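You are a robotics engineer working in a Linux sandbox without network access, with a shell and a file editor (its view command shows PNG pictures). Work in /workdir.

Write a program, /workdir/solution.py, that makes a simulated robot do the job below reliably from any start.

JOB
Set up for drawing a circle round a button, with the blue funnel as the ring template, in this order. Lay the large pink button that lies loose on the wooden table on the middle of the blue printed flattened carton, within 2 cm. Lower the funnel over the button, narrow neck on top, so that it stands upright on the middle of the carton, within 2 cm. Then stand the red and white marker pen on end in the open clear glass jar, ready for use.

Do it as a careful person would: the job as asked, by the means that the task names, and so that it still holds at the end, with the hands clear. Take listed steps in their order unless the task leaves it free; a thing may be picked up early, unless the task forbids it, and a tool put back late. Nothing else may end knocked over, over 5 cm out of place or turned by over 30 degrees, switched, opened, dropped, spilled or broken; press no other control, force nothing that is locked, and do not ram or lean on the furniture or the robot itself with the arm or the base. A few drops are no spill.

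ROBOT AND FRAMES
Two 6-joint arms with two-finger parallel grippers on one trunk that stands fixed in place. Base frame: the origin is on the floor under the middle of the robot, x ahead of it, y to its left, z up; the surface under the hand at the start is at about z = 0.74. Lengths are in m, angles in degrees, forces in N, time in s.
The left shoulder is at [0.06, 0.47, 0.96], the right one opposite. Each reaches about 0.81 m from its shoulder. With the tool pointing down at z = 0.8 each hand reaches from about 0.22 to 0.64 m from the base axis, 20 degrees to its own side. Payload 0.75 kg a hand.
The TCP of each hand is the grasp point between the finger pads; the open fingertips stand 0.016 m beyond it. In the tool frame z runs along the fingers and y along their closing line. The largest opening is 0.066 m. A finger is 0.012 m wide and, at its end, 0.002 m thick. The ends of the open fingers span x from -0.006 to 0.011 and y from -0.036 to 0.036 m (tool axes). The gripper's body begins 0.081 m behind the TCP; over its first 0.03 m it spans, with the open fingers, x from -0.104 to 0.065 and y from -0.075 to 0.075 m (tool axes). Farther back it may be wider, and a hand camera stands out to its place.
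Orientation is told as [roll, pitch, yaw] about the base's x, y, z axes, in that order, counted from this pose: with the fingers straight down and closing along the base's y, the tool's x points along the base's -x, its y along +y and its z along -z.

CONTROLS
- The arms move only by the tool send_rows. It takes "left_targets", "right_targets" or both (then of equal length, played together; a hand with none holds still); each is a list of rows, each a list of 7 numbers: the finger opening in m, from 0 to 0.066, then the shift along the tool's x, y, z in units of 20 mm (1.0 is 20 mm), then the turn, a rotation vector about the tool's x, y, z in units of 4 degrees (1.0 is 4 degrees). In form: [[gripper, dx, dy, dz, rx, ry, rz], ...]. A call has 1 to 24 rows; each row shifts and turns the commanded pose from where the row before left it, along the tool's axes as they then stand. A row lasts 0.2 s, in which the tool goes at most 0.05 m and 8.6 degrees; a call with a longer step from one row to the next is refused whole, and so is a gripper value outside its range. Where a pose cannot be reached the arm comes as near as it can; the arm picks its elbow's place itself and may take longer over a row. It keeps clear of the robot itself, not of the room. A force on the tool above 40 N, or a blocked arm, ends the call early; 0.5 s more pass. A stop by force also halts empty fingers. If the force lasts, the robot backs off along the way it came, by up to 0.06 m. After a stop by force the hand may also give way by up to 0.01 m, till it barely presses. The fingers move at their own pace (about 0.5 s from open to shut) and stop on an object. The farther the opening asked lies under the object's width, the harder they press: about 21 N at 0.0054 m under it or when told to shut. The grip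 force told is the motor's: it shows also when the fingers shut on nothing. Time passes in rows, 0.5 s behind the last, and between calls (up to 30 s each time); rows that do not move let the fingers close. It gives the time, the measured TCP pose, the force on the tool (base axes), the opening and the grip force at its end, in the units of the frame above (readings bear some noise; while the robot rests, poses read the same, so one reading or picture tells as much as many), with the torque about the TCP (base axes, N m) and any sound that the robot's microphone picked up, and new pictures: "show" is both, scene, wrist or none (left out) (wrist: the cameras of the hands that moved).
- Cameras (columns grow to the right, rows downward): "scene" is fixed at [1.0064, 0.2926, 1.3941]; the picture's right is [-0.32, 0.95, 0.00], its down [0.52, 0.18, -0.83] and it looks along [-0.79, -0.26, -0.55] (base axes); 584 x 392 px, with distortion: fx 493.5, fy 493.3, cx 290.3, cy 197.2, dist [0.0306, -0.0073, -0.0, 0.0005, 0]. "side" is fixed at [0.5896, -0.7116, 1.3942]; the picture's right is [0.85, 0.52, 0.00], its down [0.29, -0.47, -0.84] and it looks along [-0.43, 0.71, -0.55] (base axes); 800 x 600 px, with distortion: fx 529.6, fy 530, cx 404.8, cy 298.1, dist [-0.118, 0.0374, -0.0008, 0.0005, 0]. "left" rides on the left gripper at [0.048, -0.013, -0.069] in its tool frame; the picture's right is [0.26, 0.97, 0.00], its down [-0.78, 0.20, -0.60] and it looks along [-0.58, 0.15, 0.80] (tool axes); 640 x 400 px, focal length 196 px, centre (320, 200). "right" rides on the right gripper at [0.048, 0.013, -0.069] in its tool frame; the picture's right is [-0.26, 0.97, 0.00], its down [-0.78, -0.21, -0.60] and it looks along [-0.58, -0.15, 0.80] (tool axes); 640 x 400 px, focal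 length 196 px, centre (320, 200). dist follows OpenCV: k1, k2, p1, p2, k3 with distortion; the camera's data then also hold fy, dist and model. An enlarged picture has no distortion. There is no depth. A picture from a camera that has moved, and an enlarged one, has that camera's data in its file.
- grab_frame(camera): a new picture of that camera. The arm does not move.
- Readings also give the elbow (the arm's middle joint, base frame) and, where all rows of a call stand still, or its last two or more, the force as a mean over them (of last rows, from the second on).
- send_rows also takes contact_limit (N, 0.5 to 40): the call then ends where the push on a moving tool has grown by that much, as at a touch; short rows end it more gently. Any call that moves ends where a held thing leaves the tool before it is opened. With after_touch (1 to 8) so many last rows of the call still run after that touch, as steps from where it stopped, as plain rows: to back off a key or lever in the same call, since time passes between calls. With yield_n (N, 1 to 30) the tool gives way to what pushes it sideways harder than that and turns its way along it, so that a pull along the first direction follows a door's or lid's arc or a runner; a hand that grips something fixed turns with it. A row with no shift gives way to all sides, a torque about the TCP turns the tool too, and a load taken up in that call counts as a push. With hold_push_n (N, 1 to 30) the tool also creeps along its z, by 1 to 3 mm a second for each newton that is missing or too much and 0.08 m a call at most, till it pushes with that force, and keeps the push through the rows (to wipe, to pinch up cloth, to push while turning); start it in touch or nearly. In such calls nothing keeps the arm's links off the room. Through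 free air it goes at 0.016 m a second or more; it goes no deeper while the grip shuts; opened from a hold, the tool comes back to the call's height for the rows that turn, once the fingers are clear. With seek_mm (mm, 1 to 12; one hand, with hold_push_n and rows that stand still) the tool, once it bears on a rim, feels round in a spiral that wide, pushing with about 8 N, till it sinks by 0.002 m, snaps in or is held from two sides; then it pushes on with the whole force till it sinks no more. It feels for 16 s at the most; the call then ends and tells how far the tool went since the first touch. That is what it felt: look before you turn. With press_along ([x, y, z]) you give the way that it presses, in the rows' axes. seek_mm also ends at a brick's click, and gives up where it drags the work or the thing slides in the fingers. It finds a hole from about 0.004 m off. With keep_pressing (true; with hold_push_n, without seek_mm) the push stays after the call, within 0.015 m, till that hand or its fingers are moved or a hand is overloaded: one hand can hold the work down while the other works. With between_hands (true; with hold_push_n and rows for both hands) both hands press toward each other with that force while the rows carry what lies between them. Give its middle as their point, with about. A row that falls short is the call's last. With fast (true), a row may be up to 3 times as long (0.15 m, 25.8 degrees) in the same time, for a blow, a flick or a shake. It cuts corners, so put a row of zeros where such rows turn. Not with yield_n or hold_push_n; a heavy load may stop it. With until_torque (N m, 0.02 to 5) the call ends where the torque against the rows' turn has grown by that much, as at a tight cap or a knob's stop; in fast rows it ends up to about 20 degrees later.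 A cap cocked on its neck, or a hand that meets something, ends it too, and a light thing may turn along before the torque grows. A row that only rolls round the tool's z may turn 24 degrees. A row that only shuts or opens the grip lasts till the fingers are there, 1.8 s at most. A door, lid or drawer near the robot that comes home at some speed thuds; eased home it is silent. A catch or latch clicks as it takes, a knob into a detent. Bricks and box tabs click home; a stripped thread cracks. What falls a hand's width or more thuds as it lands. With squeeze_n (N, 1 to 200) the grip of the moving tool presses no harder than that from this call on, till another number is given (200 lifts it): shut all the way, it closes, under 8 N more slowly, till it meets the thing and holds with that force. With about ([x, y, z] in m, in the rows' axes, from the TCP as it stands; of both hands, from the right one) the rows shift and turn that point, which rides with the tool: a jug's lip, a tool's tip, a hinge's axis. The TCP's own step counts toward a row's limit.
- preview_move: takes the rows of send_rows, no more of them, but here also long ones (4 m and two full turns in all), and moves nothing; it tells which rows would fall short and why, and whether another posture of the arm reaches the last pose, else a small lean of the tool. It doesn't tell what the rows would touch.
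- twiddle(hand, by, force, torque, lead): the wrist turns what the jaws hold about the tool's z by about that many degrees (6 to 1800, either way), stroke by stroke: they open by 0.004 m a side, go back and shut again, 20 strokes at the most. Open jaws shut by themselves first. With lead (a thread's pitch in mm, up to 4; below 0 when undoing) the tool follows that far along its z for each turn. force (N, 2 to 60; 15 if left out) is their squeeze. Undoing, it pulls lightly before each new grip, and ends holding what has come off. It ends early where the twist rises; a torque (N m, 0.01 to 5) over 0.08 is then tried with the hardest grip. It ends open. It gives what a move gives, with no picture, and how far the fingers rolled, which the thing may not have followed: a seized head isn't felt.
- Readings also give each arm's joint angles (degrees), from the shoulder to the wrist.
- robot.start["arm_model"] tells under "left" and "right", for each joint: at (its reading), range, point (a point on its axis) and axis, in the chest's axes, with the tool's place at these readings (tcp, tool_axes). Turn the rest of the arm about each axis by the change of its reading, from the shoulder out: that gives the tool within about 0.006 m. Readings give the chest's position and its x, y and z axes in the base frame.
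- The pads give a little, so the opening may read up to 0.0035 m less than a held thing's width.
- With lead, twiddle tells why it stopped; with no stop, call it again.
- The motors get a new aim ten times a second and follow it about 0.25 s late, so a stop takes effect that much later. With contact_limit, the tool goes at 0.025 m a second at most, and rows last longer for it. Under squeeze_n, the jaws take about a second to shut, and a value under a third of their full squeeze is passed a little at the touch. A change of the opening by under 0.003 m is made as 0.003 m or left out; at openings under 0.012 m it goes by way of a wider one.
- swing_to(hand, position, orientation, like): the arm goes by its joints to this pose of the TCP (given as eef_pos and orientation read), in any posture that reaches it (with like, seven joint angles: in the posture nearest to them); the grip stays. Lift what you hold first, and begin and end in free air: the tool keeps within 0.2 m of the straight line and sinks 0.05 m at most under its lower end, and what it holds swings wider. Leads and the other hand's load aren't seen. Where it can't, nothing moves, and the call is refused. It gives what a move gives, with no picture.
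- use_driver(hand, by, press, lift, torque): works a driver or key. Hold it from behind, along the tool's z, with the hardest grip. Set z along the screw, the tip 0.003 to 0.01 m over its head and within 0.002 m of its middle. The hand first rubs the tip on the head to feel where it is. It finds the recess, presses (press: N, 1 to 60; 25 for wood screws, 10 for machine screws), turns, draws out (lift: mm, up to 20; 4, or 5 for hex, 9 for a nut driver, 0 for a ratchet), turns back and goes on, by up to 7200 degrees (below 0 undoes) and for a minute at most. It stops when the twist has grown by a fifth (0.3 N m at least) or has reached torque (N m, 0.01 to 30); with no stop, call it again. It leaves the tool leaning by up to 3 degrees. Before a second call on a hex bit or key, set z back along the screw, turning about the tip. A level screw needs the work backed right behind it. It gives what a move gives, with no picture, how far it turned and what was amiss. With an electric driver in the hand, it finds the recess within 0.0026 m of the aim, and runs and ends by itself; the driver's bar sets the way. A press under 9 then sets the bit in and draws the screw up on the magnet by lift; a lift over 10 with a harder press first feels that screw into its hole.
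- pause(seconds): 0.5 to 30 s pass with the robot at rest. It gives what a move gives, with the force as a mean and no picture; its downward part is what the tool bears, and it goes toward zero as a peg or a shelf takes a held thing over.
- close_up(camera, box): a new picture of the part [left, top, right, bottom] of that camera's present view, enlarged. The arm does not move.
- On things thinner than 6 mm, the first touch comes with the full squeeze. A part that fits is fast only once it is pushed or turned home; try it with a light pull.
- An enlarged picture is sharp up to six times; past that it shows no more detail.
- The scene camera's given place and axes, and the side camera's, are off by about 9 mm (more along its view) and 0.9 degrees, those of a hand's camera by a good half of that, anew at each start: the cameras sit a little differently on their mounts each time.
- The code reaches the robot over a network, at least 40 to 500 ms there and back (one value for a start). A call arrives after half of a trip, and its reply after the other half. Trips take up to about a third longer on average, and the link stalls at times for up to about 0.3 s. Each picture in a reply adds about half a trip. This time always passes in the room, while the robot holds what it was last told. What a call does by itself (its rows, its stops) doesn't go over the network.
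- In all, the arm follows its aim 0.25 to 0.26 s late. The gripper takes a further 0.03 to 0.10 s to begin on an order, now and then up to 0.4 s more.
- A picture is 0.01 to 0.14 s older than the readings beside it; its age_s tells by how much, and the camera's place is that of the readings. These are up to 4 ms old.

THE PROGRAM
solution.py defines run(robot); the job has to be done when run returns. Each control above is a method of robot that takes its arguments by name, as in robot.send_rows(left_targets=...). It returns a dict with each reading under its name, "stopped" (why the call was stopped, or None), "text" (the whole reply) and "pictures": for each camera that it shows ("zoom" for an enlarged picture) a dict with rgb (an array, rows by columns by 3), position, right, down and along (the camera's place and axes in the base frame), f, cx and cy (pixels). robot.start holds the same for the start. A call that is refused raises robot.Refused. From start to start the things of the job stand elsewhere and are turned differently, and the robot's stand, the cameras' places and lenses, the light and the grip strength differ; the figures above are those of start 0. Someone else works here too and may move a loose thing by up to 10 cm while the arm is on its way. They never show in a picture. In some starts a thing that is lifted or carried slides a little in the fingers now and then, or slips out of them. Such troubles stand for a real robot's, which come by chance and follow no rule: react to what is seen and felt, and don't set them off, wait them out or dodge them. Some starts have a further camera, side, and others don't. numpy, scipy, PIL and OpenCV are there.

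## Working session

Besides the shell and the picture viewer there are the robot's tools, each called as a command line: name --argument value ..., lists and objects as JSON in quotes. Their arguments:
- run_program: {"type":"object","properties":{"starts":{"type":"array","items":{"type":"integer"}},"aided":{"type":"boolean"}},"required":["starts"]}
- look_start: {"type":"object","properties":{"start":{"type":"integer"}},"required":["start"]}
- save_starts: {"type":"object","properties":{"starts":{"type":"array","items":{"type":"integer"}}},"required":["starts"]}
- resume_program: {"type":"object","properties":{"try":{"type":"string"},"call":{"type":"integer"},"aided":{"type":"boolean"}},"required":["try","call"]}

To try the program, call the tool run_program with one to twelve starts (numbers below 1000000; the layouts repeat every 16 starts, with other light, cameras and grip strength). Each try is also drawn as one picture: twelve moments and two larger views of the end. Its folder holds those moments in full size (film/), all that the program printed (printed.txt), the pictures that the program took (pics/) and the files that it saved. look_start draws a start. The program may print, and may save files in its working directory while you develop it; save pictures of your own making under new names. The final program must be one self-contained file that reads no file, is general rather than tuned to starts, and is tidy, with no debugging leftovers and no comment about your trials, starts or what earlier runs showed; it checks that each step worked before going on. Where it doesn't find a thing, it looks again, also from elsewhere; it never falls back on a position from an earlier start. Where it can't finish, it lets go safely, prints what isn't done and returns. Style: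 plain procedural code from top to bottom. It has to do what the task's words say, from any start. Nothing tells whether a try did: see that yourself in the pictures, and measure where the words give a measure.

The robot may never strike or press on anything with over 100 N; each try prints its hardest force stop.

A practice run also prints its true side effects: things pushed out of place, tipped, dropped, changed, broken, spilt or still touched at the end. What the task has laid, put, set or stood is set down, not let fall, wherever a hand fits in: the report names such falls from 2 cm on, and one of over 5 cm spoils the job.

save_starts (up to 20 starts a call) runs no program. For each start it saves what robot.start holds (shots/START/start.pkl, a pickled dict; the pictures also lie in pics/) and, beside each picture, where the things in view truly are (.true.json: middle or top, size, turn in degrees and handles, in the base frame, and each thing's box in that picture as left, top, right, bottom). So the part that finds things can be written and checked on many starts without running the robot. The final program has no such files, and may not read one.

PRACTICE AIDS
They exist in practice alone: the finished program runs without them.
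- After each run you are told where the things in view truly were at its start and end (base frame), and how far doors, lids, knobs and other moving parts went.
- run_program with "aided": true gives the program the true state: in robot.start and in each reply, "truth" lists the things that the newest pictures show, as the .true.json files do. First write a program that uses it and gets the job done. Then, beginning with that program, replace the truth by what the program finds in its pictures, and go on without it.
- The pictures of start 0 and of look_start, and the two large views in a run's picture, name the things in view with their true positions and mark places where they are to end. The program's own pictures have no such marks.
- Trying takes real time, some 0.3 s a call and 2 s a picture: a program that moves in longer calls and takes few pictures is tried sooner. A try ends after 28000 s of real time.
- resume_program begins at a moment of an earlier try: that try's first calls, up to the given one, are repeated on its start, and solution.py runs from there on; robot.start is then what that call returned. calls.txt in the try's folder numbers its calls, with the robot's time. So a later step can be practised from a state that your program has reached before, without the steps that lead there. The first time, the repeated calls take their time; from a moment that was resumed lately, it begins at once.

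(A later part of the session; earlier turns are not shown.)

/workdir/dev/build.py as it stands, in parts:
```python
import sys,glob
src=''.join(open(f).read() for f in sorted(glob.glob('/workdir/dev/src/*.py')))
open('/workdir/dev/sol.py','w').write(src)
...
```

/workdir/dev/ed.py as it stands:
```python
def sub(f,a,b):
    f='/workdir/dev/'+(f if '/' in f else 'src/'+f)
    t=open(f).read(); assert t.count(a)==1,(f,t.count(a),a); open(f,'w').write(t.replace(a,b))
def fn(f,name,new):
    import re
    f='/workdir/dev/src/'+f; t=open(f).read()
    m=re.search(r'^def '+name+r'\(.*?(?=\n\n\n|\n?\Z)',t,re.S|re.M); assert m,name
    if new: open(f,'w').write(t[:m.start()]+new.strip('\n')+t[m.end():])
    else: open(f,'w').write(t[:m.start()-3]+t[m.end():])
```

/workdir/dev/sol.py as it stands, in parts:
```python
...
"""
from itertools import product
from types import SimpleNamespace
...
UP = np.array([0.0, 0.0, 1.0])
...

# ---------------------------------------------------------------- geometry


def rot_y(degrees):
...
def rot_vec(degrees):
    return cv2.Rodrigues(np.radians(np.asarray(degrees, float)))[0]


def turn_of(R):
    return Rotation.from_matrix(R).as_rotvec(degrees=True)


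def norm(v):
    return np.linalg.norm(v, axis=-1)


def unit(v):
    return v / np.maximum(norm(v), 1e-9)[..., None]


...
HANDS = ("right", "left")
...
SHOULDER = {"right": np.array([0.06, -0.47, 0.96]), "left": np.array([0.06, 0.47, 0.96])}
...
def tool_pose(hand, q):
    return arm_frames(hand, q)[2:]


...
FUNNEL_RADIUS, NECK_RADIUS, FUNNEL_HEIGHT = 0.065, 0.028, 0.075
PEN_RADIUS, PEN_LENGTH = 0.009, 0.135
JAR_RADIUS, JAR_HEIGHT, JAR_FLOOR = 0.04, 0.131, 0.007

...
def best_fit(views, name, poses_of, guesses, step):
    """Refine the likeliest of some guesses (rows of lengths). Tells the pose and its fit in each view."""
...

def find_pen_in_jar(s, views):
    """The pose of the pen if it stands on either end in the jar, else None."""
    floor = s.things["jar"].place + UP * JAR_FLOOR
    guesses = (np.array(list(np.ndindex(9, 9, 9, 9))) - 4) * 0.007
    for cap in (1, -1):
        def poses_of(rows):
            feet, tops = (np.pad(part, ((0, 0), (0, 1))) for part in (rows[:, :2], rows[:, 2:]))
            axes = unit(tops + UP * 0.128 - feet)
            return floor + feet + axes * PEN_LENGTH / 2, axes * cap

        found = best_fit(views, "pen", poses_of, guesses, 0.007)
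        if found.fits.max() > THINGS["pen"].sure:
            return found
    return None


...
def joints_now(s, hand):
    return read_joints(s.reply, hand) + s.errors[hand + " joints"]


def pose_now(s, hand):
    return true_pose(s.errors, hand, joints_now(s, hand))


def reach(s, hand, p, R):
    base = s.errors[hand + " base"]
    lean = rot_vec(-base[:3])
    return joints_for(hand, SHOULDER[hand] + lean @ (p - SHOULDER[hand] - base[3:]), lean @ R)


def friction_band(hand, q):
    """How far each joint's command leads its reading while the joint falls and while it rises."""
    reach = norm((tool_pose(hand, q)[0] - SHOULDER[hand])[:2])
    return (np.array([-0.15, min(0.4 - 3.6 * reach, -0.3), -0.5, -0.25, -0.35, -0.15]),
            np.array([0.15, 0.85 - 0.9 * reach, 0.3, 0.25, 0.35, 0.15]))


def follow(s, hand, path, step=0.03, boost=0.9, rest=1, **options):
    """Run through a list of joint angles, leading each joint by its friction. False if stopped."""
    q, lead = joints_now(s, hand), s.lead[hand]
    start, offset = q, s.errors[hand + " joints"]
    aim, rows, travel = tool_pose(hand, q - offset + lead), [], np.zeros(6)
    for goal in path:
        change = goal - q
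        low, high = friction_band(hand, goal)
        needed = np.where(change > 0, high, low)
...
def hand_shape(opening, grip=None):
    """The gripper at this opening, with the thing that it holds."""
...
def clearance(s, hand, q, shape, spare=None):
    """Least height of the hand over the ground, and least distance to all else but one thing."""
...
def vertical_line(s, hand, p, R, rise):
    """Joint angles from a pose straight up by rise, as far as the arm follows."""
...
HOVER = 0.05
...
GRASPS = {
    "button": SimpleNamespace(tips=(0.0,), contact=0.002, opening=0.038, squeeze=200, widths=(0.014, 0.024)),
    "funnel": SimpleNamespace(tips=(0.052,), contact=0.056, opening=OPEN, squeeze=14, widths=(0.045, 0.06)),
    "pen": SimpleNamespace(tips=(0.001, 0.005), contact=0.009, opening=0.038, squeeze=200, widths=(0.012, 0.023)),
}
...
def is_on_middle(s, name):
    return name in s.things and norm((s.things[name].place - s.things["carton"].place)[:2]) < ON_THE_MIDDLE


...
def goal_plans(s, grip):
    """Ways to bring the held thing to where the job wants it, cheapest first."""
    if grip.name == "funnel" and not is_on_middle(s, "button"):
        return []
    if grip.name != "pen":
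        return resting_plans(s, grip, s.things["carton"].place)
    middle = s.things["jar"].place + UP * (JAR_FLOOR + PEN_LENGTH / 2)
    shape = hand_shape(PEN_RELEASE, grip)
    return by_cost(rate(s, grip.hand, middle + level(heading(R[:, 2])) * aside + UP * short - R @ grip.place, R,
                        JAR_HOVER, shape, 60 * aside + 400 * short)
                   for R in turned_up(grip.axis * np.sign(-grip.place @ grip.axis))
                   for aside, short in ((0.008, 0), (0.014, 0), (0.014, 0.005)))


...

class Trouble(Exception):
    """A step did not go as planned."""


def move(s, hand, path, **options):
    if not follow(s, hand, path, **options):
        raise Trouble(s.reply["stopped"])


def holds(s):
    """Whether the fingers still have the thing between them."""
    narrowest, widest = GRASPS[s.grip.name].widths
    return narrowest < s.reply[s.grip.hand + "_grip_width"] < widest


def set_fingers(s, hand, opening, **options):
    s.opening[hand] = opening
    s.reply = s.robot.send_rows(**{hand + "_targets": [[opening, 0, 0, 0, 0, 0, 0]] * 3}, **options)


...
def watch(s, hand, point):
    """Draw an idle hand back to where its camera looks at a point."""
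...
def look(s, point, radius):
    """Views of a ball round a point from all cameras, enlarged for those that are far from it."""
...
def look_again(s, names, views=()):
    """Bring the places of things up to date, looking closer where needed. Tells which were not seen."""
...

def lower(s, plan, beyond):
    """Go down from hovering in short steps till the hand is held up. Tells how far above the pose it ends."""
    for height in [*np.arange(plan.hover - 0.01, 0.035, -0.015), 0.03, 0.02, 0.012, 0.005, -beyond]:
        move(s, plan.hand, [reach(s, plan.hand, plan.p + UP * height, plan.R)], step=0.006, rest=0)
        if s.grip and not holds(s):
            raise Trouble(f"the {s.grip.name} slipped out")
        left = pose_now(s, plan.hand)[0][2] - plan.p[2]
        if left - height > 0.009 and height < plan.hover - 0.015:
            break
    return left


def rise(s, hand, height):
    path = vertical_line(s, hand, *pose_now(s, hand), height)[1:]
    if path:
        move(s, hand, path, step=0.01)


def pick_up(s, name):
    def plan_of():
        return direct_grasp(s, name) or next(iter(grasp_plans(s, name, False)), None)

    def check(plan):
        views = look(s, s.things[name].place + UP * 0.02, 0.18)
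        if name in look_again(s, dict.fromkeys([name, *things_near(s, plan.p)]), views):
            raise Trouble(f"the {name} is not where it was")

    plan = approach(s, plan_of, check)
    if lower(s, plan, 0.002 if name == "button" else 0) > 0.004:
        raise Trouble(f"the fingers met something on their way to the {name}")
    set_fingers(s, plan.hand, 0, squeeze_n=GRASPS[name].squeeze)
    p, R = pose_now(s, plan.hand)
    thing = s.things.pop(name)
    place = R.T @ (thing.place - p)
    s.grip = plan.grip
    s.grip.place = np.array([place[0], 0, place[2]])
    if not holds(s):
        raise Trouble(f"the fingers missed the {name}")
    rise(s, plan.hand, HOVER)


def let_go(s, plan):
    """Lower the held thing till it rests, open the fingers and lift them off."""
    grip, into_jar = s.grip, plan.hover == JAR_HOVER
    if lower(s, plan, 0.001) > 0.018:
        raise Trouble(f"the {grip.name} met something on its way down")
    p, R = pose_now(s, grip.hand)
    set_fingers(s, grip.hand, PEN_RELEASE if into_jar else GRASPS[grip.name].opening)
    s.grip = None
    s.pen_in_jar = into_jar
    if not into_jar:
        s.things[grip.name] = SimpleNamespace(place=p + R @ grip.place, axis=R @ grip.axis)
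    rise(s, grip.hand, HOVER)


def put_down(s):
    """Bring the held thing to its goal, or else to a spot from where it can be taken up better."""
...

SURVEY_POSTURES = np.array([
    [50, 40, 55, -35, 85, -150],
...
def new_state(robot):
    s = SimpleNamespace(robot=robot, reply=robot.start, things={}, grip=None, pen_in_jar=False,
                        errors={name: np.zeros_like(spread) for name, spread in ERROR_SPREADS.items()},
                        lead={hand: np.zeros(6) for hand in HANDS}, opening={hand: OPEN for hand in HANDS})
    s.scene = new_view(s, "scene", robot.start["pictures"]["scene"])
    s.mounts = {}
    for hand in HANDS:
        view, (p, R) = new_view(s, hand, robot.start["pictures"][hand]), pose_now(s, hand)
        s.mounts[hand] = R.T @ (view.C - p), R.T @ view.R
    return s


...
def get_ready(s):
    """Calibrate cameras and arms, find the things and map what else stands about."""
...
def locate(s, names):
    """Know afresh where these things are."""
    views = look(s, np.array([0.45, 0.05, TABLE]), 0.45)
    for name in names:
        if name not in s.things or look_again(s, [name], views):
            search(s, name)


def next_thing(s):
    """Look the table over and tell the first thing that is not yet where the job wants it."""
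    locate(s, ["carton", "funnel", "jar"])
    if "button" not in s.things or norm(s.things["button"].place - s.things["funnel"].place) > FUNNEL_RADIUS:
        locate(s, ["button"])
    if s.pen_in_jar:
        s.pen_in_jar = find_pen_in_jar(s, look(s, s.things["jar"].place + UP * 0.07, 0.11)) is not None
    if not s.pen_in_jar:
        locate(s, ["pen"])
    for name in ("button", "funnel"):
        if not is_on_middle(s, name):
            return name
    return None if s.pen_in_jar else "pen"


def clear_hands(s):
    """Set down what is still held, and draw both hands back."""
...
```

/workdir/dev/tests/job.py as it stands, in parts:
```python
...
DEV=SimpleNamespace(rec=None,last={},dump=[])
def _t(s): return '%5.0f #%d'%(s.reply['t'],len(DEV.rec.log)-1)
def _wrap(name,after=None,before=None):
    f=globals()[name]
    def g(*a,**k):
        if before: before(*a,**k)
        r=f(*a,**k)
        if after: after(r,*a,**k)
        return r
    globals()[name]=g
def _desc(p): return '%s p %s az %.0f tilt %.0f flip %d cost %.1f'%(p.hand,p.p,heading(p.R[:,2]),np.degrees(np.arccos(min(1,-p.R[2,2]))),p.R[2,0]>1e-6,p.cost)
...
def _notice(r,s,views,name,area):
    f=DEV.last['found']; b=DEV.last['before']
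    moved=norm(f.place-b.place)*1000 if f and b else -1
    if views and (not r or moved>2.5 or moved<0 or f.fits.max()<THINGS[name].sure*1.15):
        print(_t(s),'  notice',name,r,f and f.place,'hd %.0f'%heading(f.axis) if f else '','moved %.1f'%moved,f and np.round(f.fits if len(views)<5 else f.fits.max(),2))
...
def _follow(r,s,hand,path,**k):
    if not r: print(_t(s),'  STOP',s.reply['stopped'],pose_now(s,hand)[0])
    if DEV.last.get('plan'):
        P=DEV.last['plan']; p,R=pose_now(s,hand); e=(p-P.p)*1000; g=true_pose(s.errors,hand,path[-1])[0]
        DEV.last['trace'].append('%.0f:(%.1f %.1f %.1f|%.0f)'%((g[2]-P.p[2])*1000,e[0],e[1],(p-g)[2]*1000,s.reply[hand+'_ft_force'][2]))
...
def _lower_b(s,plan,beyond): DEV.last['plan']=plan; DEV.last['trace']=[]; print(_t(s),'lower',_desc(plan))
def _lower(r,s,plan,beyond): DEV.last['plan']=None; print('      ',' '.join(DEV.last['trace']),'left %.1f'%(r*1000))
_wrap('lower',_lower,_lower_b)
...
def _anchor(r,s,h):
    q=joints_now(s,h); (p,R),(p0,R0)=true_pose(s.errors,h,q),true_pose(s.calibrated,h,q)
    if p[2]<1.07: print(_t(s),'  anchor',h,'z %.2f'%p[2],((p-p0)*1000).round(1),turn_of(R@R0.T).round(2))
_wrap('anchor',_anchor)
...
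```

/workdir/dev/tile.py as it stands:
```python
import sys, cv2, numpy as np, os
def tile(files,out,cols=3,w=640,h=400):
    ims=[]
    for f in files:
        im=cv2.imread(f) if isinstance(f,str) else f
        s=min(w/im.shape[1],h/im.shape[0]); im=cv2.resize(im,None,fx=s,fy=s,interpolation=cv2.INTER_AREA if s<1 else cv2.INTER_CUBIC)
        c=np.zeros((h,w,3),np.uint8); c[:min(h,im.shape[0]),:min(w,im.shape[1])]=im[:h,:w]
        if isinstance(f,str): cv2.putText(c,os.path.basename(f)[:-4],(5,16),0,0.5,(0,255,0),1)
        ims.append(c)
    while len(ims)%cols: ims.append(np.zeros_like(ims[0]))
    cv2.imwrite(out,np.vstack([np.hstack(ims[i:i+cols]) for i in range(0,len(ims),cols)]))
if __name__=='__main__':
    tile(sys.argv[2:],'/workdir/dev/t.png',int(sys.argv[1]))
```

run_program --starts '[0,16]' --aided true

```text
start 0: the program ran to its end; ended at 1093 s after 545 calls; force stops 0; side effects: none; picture: runs/012_start0/film.png
truly, at the start (base frame, m): large button middle [0.535, -0.19, 0.742], turned -97.0 degrees; blue flattened carton middle [0.429, -0.008, 0.742], turned -172.0 degrees; wide funnel middle [0.268, -0.325, 0.777], turned 14.0 degrees; marker pen middle [0.27, 0.18, 0.749], turned -74.0 degrees; glass storage jar middle [0.367, 0.356, 0.806], turned 85.0 degrees
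truly, at the end (base frame, m): large button middle [0.535, -0.19, 0.742], turned -97.0 degrees; blue flattened carton middle [0.344, 0.015, 0.742], turned -172.0 degrees; wide funnel middle [0.268, -0.325, 0.777], turned 14.0 degrees; marker pen middle [0.27, 0.18, 0.749], turned -74.0 degrees; glass storage jar middle [0.367, 0.356, 0.806], turned 85.0 degrees; zip bag middle [0.715, -0.005, 0.743]; bag of a few white buttons middle [0.731, -0.084, 0.743], turned 90.0 degrees; bag of black buttons middle [0.695, 0.073, 0.744], turned 90.0 degrees; zip bag middle [0.72, 0.067, 0.747]; bag of black cord ends middle [0.665, 0.121, 0.747], turned 90.0 degrees; bag of cord locks middle [0.764, -0.001, 0.746], turned 90.0 degrees; small button middle [0.754, -0.144, 0.741], turned 90.0 degrees; zip bag middle [0.78, -0.062, 0.742]; bag of size labels middle [0.754, 0.096, 0.745], turned 90.0 degrees; bag of small white buttons middle [0.787, 0.037, 0.753], turned 90.0 degrees; bag of safety pins middle [0.606, 0.206, 0.747], turned 90.0 degrees
skip 2
A now        xy rms 1.8 max 2.7 z mean -1.8 sd 2.0 [0.1 1.7 2.1 2.7 2.1 1.  1.9 1.7 0.9] [ 0.4 -3.4 -4.2 -3.8  0.4  0.   0.8 -2.4 -3.7]
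B slow       xy rms 1.2 max 2.6 z mean -2.1 sd 2.3 [0.8 2.6 0.7 1.  1.  1.  0.9 0.5 0.4] [-1.5 -6.  -3.1  0.  -6.   0.5 -1.  -0.2 -1.2]
C thr.3      xy rms 1.3 max 2.2 z mean -1.3 sd 1.0 [2.  1.4 0.1 1.1 2.2 0.7 0.7 0.5 1. ] [-0.6 -2.1  0.1 -1.9 -2.1 -1.7 -1.   0.  -2.8]
D g.5 plan   xy rms 1.5 max 2.7 z mean -0.0 sd 1.5 [2.1 2.7 0.5 0.6 1.2 1.9 0.4 1.8 0.2] [ 2.6 -2.6 -0.8  0.2  1.9  0.1 -0.7 -1.   0.1]
E g1 plan    xy rms 1.6 max 2.8 z mean -1.2 sd 2.3 [1.9 0.8 1.5 0.7 2.3 0.6 0.6 1.6 2.8] [-1.   0.9 -1.   0.8 -5.7  1.  -0.1 -0.9 -5. ]
F one        xy rms 1.8 max 2.8 z mean 0.8 sd 1.2 [0.9 0.8 1.7 2.1 1.6 1.8 2.8 0.6 2.4] [ 0.5  1.  -0.1  0.9  2.9  0.7  0.6 -1.3  2.4]
G two        xy rms 2.1 max 4.2 z mean -2.4 sd 4.4 [1.5 0.7 2.1 1.6 4.2 1.2 1.1 1.8 2.1] [ -0.4  -0.6  -3.4  -1.7 -14.2   1.    1.1  -2.1  -1.6]
H three      xy rms 1.7 max 3.0 z mean -1.7 sd 2.2 [2.4 3.  0.5 1.3 0.9 1.  0.  2.5 0.8] [ 0.7 -7.  -0.9 -3.1 -0.3 -0.1 -0.7 -0.8 -2.7]
hover [1.5611 0.7931 3.4903] [1.3863 1.3585 1.6223]

start 16: the program ran to its end; ended at 1162 s after 545 calls; force stops 0; side effects: none; picture: runs/012_start16/film.png
truly, at the start (base frame, m): large button middle [0.535, -0.19, 0.742], turned -97.0 degrees; blue flattened carton middle [0.429, -0.008, 0.742], turned -172.0 degrees; wide funnel middle [0.268, -0.325, 0.777], turned 14.0 degrees; marker pen middle [0.27, 0.18, 0.749], turned -74.0 degrees; glass storage jar middle [0.367, 0.356, 0.806], turned 85.0 degrees; bag of safety pins middle [0.606, 0.205, 0.747], turned 90.0 degrees; bag of white labels middle [0.629, 0.212, 0.751], turned 90.0 degrees
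truly, at the end (base frame, m): large button middle [0.535, -0.19, 0.742], turned -97.0 degrees; blue flattened carton middle [0.448, -0.074, 0.742], turned -172.0 degrees; wide funnel middle [0.268, -0.325, 0.777], turned 14.0 degrees; marker pen middle [0.27, 0.18, 0.749], turned -74.0 degrees; glass storage jar middle [0.367, 0.356, 0.806], turned 85.0 degrees; zip bag middle [0.715, -0.005, 0.743]; bag of a few white buttons middle [0.731, -0.084, 0.743], turned 90.0 degrees; bag of black buttons middle [0.695, 0.072, 0.744], turned 90.0 degrees; zip bag middle [0.72, 0.067, 0.747]; bag of black cord ends middle [0.665, 0.121, 0.747], turned 90.0 degrees; bag of cord locks middle [0.764, -0.002, 0.746], turned 90.0 degrees; small button middle [0.754, -0.144, 0.741], turned 90.0 degrees; zip bag middle [0.78, -0.062, 0.742]; bag of size labels middle [0.754, 0.096, 0.745], turned 90.0 degrees; bag of small white buttons middle [0.787, 0.037, 0.753], turned 90.0 degrees; bag of safety pins middle [0.606, 0.205, 0.747], turned 90.0 degrees
skip 2
A now        xy rms 1.3 max 2.8 z mean -1.6 sd 1.4 [2.8 0.4 1.  0.7 0.3 0.4 0.9 0.9 1.7] [-3.2 -0.9 -3.1 -0.8 -0.2 -1.1  0.  -1.2 -4.1]
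B slow       xy rms 1.3 max 2.1 z mean -1.9 sd 2.5 [0.4 1.2 1.2 0.8 2.1 2.  0.4 1.4 0.9] [-1.9 -3.1 -0.6 -2.9 -6.8  1.3  1.3 -0.4 -4.4]
C thr.3      xy rms 1.9 max 3.8 z mean -0.8 sd 1.4 [1.1 0.6 0.1 0.7 2.1 1.8 1.5 3.8 2.5] [ 0.4  0.2 -1.6 -0.2 -2.2  1.9 -0.7 -2.  -2.6]
D g.5 plan   xy rms 1.1 max 1.8 z mean 0.1 sd 1.5 [0.7 1.1 0.6 1.8 1.4 0.6 1.1 1.6 0.6] [-0.6 -0.8 -0.1 -1.2  3.5  1.1 -1.6 -0.1  1. ]
E g1 plan    xy rms 1.7 max 2.7 z mean -0.2 sd 1.9 [0.4 1.5 1.7 1.2 0.3 1.9 2.7 2.2 1.5] [ 0.4  3.5 -1.6  1.1  1.9 -2.7 -1.8 -0.6 -1.6]
F one        xy rms 1.9 max 2.9 z mean -0.0 sd 1.1 [0.2 2.7 2.1 1.6 2.9 1.1 1.1 2.  2.1] [ 0.4 -0.3  1.  -2.5 -0.8  0.  -0.7  1.1  1.4]
G two        xy rms 2.1 max 3.6 z mean -0.6 sd 2.4 [0.1 1.  1.  2.7 3.3 0.6 3.6 1.5 2.2] [ 0.8 -1.1 -0.9 -2.8 -5.6  1.3  3.1  0.6 -1.1]
H three      xy rms 1.8 max 3.6 z mean -0.9 sd 2.1 [0.9 3.6 2.  0.8 2.  1.2 0.8 2.2 0.4] [ 0.  -6.  -1.5 -0.2  1.9 -1.3 -0.6 -1.4  1.3]
hover [1.8306 0.8653 3.7069] [1.535  1.4319 1.8121]
```

```bash
cd /workdir/dev; python3 - <<'E'
import pickle,numpy as np
for run in ('012_start0','012_start16'):
    print(open(f'../runs/{run}/calls.txt').read()[:1500])
E
ls ../runs/012_start0/film
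```

```text
1 4.2 s send_rows
2 8.3 s send_rows
3 12.5 s send_rows
4 14.8 s send_rows
5 16.2 s send_rows
6 17.4 s send_rows
7 18.5 s send_rows
8 19.7 s send_rows
9 20.9 s send_rows
10 21.8 s send_rows
11 24.0 s send_rows
12 26.1 s send_rows
13 28.7 s send_rows
14 31.3 s send_rows
15 33.2 s send_rows
16 35.2 s send_rows
17 36.7 s send_rows
18 38.1 s send_rows
19 39.8 s send_rows
20 42.0 s send_rows
21 44.1 s send_rows
22 46.7 s send_rows
23 48.1 s send_rows
24 49.6 s send_rows
25 51.0 s send_rows
26 52.4 s send_rows
27 53.5 s send_rows
28 54.5 s send_rows
29 56.6 s send_rows
30 58.8 s send_rows
31 61.4 s send_rows
32 63.3 s send_rows
33 64.7 s send_rows
34 66.0 s send_rows
35 67.2 s send_rows
36 68.3 s send_rows
37 69.5 s send_rows
38 71.7 s send_rows
39 73.8 s send_rows
40 76.4 s send_rows
41 78.0 s send_rows
42 79.5 s send_rows
43 80.9 s send_rows
44 82.0 s send_rows
45 83.2 s send_rows
46 84.4 s send_rows
47 86.5 s send_rows
48 88.7 s send_rows
49 91.3 s send_rows
50 96.0 s send_rows
51 98.2 s send_rows
52 100.3 s send_rows
53 102.9 s send_rows
54 108.3 s send_rows
55 110.4 s send_rows
56 112.6 s send_rows
57 114.8 s send_rows
58 117.3 s send_rows
59 120.2 s send_rows
60 122.4 s send_rows
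61 123.9 s send_rows
62 126.1 s send_rows
63 128.6 s send_rows
64 131.2 s send_rows
65 132.8 s send_rows
66 133.9 s send_rows
67 135.3 s send_rows
68 136.5 s send_rows
69 137.6 s send_rows
70 138.6 s send_rows
71 141.0 s send_rows
72 143.2 s send_rows
73 145.7 s send_rows
74 148.2 s send_rows
75 150.8
1 4.0 s send_rows
2 7.7 s send_rows
3 12.0 s send_rows
4 14.5 s send_rows
5 16.0 s send_rows
6 17.3 s send_rows
7 18.6 s send_rows
8 19.9 s send_rows
9 21.2 s send_rows
10 22.4 s send_rows
11 24.6 s send_rows
12 26.9 s send_rows
13 29.6 s send_rows
14 32.2 s send_rows
15 34.3 s send_rows
16 36.1 s send_rows
17 38.0 s send_rows
18 39.7 s send_rows
19 41.1 s send_rows
20 43.4 s send_rows
21 45.7 s send_rows
22 48.4 s send_rows
23 49.9 s send_rows
24 51.6 s send_rows
25 53.1 s send_rows
26 54.7 s send_rows
27 56.0 s send_rows
28 57.3 s send_rows
29 59.5 s send_rows
30 61.9 s send_rows
31 64.5 s send_rows
32 66.4 s send_rows
33 67.9 s send_rows
34 69.4 s send_rows
35 70.6 s send_rows
36 71.9 s send_rows
37 73.2 s send_rows
38 75.4 s send_rows
39 77.7 s send_rows
40 80.4 s send_rows
41 82.4 s send_rows
42 83.9 s send_rows
43 85.4 s send_rows
44 86.9 s send_rows
45 88.1 s send_rows
46 89.4 s send_rows
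47 91.7 s send_rows
48 94.2 s send_rows
49 96.8 s send_rows
50 101.8 s send_rows
51 104.1 s send_rows
52 106.3 s send_rows
53 109.0 s send_rows
54 114.7 s send_rows
55 117.0 s send_rows
56 119.3 s send_rows
57 121.5 s send_rows
58 124.2 s send_rows
59 126.9 s send_rows
60 129.3 s send_rows
61 131.2 s send_rows
62 133.5 s send_rows
63 135.8 s send_rows
64 138.5 s send_rows
65 140.2 s send_rows
66 141.5 s send_rows
67 142.8 s send_rows
68 144.1 s send_rows
69 145.2 s send_rows
70 146.2 s send_rows
71 148.6 s send_rows
72 151.0 s send_rows
73 153.7 s send_rows
74 156.4 s send_rows
75 158
00_0s.png
01_37s.png
02_83s.png
03_124s.png
04_175s.png
05_270s.png
06_375s.png
07_578s.png
08_681s.png
09_797s.png
10_980s.png
11_1093s.png
```

View /workdir/runs/012_start16/film.png

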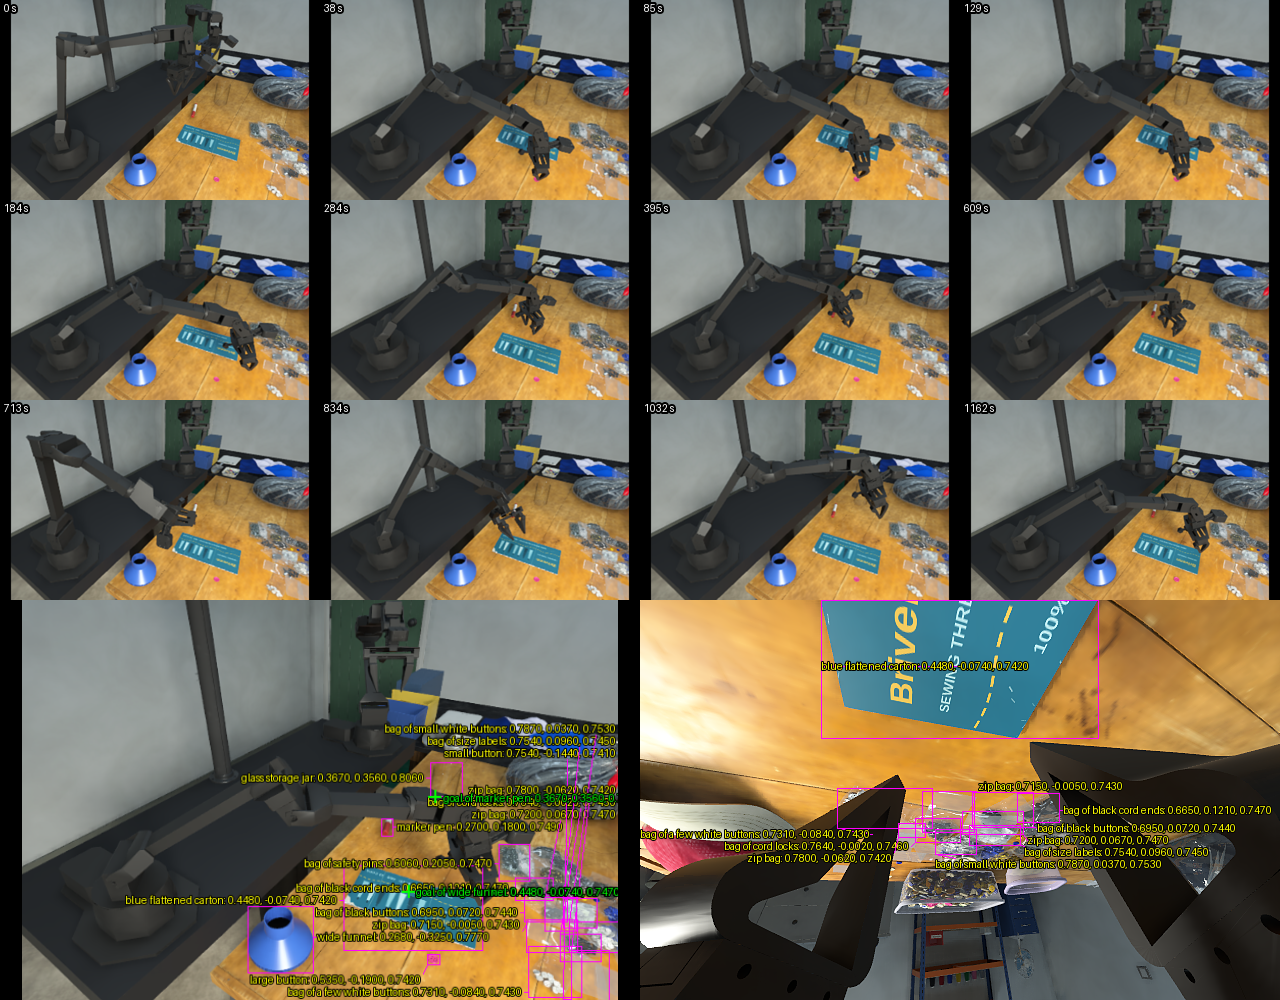

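```bash
cd /workdir/dev; for r in 011_start32 011_start34; do ls ../runs/$r/pics/*.png | tail -5; done; python3 tile.py 3 $(ls ../runs/011_start32/pics/*.png | tail -5 | grep zoom) $(ls ../runs/011_start34/pics/*.png | tail -5 | grep zoom)
```

```text
../runs/011_start32/pics/292_zoom.png
../runs/011_start32/pics/293_right.png
../runs/011_start32/pics/294_zoom.png
../runs/011_start32/pics/295_left.png
../runs/011_start32/pics/296_zoom.png
../runs/011_start34/pics/241_zoom.png
../runs/011_start34/pics/242_right.png
../runs/011_start34/pics/243_zoom.png
../runs/011_start34/pics/244_left.png
../runs/011_start34/pics/245_zoom.png
```

View /workdir/dev/t.png

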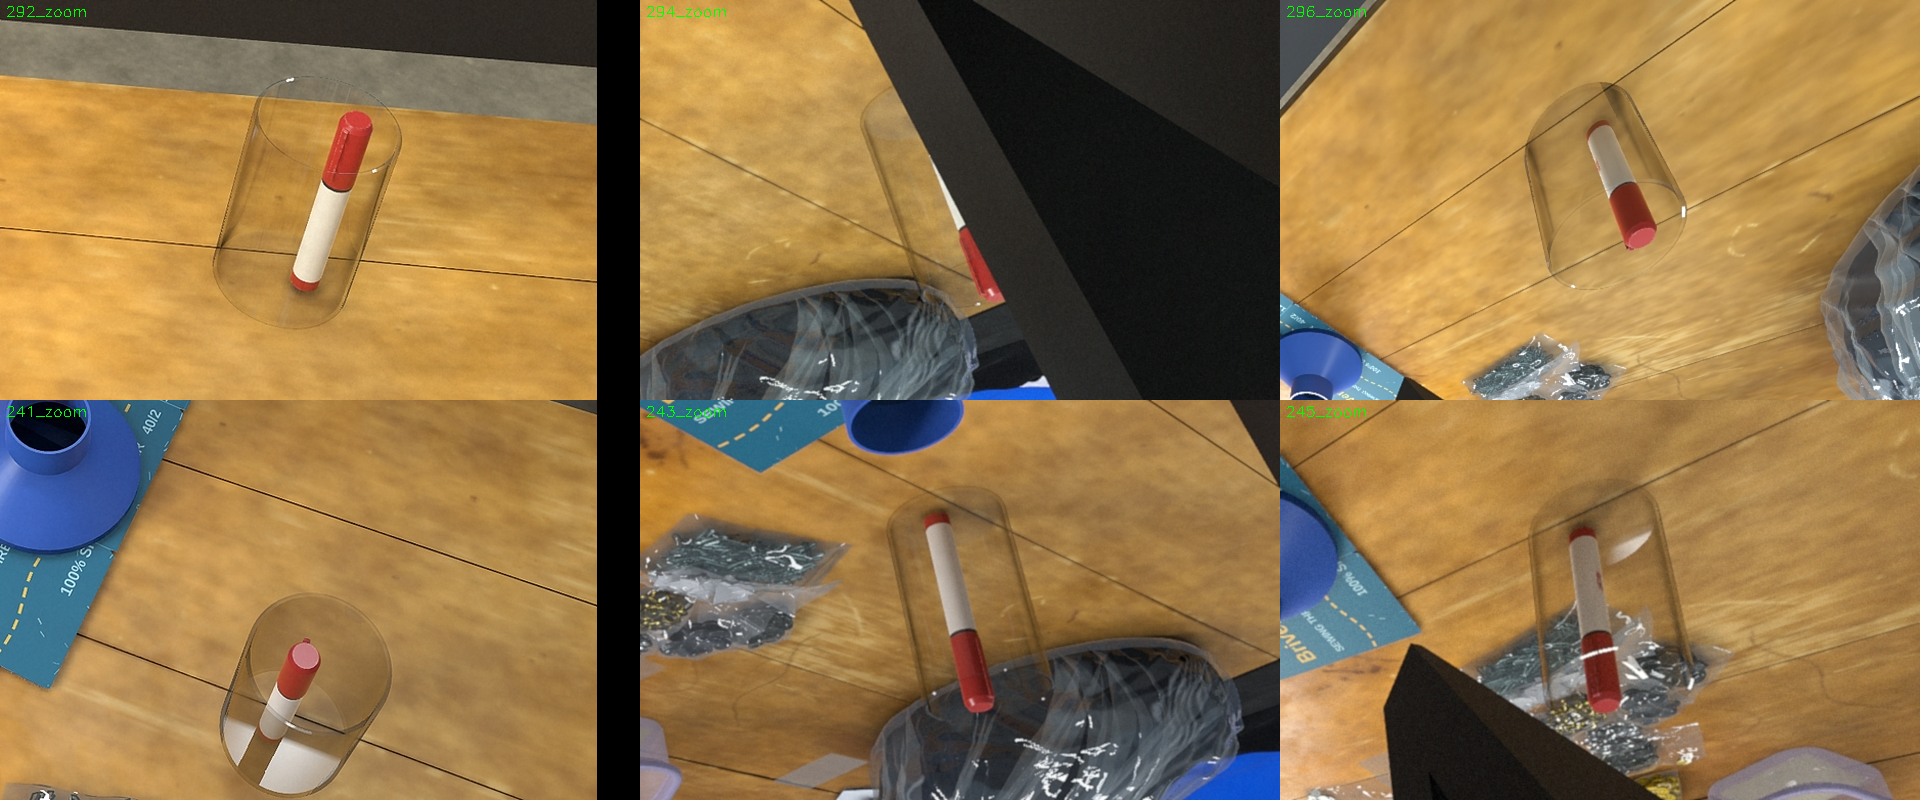

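```bash
cd /workdir/dev; python3 - <<'E'
from ed import *
fn('40_motion.py','follow','''
def follow(s, hand, path, step=0.03, rest=1, came_from=None):
    """Run through a list of joint angles, leading each joint by its friction.

    With came_from, the goal of the move before, only half of that move's error is made up, so
    that the joints do not hunt to and fro.
    """
    q, offset = joints_now(s, hand), s.errors[hand + " joints"]
    last = q if came_from is None else came_from
    aim, rows = tool_pose(hand, (q + last) / 2 - offset + s.lead[hand]), []
    for goal in path:
        needed = np.where(goal > last, *friction_band(hand, goal))
        s.lead[hand] += (needed - s.lead[hand]) * 0.9 * np.clip(np.abs(goal - last) / 0.15 - 0.5, 0, 1)
        p, R = tool_pose(hand, goal - offset + s.lead[hand])
        shift, turn = p - aim[0], turn_of(aim[1].T @ R)
        count = int(max(norm(shift) / step, norm(turn) / min(8, 250 * step))) + 1
        for k in range(count):
            axes = aim[1] @ rot_vec(turn * k / count)
            rows.append([s.opening[hand], *(axes.T @ shift / count / 0.02), *(turn / count / 4)])
        aim, last = (p, R), goal
    rows += [[s.opening[hand], 0, 0, 0, 0, 0, 0]] * rest
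    for first in range(0, len(rows), 24):
        s.reply = s.robot.send_rows(**{hand + "_targets": np.round(rows[first:first + 24], 5).tolist()})
        if s.reply["stopped"]:
            s.lead[hand] = np.zeros(6)
            raise Trouble(s.reply["stopped"])
''')
fn('40_motion.py','friction_band','''
def friction_band(hand, q):
    """How far each joint's command leads its reading while the joint rises and while it falls."""
    out = norm((tool_pose(hand, q)[0] - SHOULDER[hand])[:2])
    return (np.array([0.15, 0.85 - 0.9 * out, 0.3, 0.25, 0.35, 0.15]),
            np.array([-0.15, min(0.4 - 3.6 * out, -0.3), -0.5, -0.25, -0.35, -0.15]))
''')
fn('55_act.py','move','')
sub('55_act.py','''class Trouble(Exception):
    """A step did not go as planned."""


''','')
sub('10_base.py','''
# ---------------------------------------------------------------- geometry
''','''

class Trouble(Exception):
    """A step did not go as planned."""


# ---------------------------------------------------------------- geometry
''')
import re,glob
for f in glob.glob('src/*.py'):
    t=open(f).read(); open(f,'w').write(re.sub(r'\bmove\(s, ','follow(s, ',t))
fn('55_act.py','lower','''
def lower(s, plan, beyond):
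    """Go down from hovering in short steps till the hand is held up. Tells how far above the pose it ends."""
    q = None
    for height in [*np.arange(plan.hover - 0.01, 0.035, -0.015), 0.03, 0.02, 0.012, 0.005] + [-beyond] * 3:
        before, q = q, reach(s, plan.hand, plan.p + UP * height, plan.R)
        if q is None:
            raise Trouble("the way down is out of reach")
        follow(s, plan.hand, [q], step=0.004, rest=0, came_from=before)
        if s.grip and not holds(s):
            raise Trouble(f"the {s.grip.name} slipped out")
        left = pose_now(s, plan.hand)[0][2] - plan.p[2]
        if left < 0.002 - beyond or (before is not None and left - height > 0.009):
            break
    return left
''')
sub('55_act.py','lower(s, plan, 0.002 if name == "button" else 0)','lower(s, plan, 0.0015 if name == "button" else 0)')
sub('55_act.py','lower(s, plan, 0.001) > 0.018','lower(s, plan, 0) > 0.014')
sub('30_find.py','0.04, 0.131, 0.007','0.04, 0.131, 0.004')
sub('50_plan.py','60 * aside + 400 * short','60 * aside + 200 * short')
sub('50_plan.py','((0.008, 0), (0.014, 0), (0.014, 0.005))','((0.008, 0.002), (0.014, 0.003), (0.014, 0.007))')
fn('30_find.py','find_pen_in_jar','''
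def pen_stands_in_jar(s, views):
    """Whether two of the views agree that the pen stands on one of its ends in the jar."""
    floor = s.things["jar"].place + UP * JAR_FLOOR
    guesses = (np.array(list(np.ndindex(9, 9, 9, 9))) - 4) * 0.007
    for cap in (1, -1):
        def poses_of(rows):
            feet, tops = (np.pad(part, ((0, 0), (0, 1))) for part in (rows[:, :2], rows[:, 2:]))
            axes = unit(tops + UP * (JAR_HEIGHT - JAR_FLOOR) - feet)
            return floor + feet + axes * PEN_LENGTH / 2, axes * cap

        if np.sum(best_fit(views, "pen", poses_of, guesses, 0.007).fits > 0.28) >= 2:
            return True
    return False
''')
fn('60_job.py','next_thing','''
def covers_button(things):
    return {"button", "funnel"} <= set(things) and norm(things["button"].place - things["funnel"].place) < FUNNEL_RADIUS


def next_thing(s):
    """Look the table over and tell which thing is to be moved next, or None if the job is done."""
    before = dict(s.things)
    locate(s, ["carton", "funnel", "jar"])
    if covers_button(before):
        s.things["button"].place += s.things["funnel"].place - before["funnel"].place
    if not covers_button(s.things):
        locate(s, ["button"])
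    elif not s.pen_in_jar:
        look_again(s, ["button"])
    if "pen" not in s.things:
        middle = s.things["jar"].place + UP * PEN_LENGTH / 2
        for hand in HANDS:
            watch(s, hand, middle)
        s.pen_in_jar = pen_stands_in_jar(s, look(s, middle, 0.11))
    if not s.pen_in_jar:
        locate(s, ["pen"])
    if not is_on_middle(s, "button"):
        in_the_way = covers_button(s.things) or norm(s.things["funnel"].place - s.things["carton"].place) < 0.12
        return "funnel" if in_the_way else "button"
    if not is_on_middle(s, "funnel"):
        return "funnel"
    return None if s.pen_in_jar else "pen"
''')
sub('55_act.py','''    s.pen_in_jar = into_jar
''','')
fn('60_job.py','run','''
def give_up(s):
    """Let go safely and tell what is not done."""
    try:
        clear_hands(s)
    except (Trouble, s.robot.Refused):
        if s.grip:
            hand, opening = s.grip.hand, GRASPS[s.grip.name].opening
            p, R = pose_now(s, hand)
            drop = clearance(s, hand, joints_now(s, hand), hand_shape(opening, s.grip))[0]
            with suppress(Trouble):
                follow(s, hand, vertical_line(s, hand, p, R, -drop), step=0.004)
            set_fingers(s, hand, opening)
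            with suppress(Trouble):
                rise(s, hand, HOVER)
    steps = {"the button is not on the middle of the carton": is_on_middle(s, "button"),
             "the funnel is not over the button": is_on_middle(s, "funnel") and covers_button(s.things),
             "the pen is not in the jar": s.pen_in_jar}
    print("Not done: " + ("; ".join(text for text, done in steps.items() if not done) or "the last check") + ".")


def run(robot):
    s = new_state(robot)
    for _ in range(MOST_ROUNDS):
        try:
            if s.clutter is None:
                get_ready(s)
            clear_hands(s)
            name = next_thing(s)
            if name is None:
                print("Done.")
                return
            pick_up(s, name)
            put_down(s)
        except (Trouble, robot.Refused) as trouble:
            print(f"Trying again: {trouble}")
    give_up(s)
''')
sub('60_job.py','pen_in_jar=False,','pen_in_jar=False, clutter=None,')
sub('60_job.py','''SURVEY_POSTURES = np''','''MOST_ROUNDS = 14
SURVEY_POSTURES = np''')
sub('10_base.py','from itertools','from contextlib import suppress\nfrom itertools')
sub('tests/job.py',"""    if not r: print(_t(s),'  STOP',s.reply['stopped'],pose_now(s,hand)[0])
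""","")
t=open('tests/job.py').read()
t=re.sub(r"_wrap\('find_pen_in_jar'.*\n","""def _bf(r,views,name,poses_of,guesses,step):
    if guesses.shape[1]==4: print('   in jar',r.place,'axis',r.axis,r.fits.round(2))
_wrap('best_fit',_bf)
def _route(r,s,hand,goal,shape):
    if s.grip and s.grip.hand==hand and r:
        low=[clearance(s,hand,q,shape) for q in r]; print(_t(s),'  carry',len(r),'top %.0f'%(1000*max(a for a,b in low)),'room %.0f'%(1000*min(b for a,b in low)))
_wrap('route',_route)
_wrap('aside_plan',lambda r,s,g: print(_t(s),'  ASIDE',r and _desc(r)))
""",t)
t=t.replace("if p[2]<1.07:","if p[2]<1.07 and (norm(p-p0)>.0025 or norm(p-p0)==0):").replace("moved>2.5 or","moved>4 or").replace("%5.0f #%d'","%4.0f #%d'")
t=t.replace("' '.join(DEV.last['trace'])","' '.join(DEV.last['trace'][-4:])")
open('tests/job.py','w').write(t)
E
python3 build.py job; python3 -m pyflakes sol.py 2>/dev/null; python3 -c "import sol"
```

```text
(no output)
```

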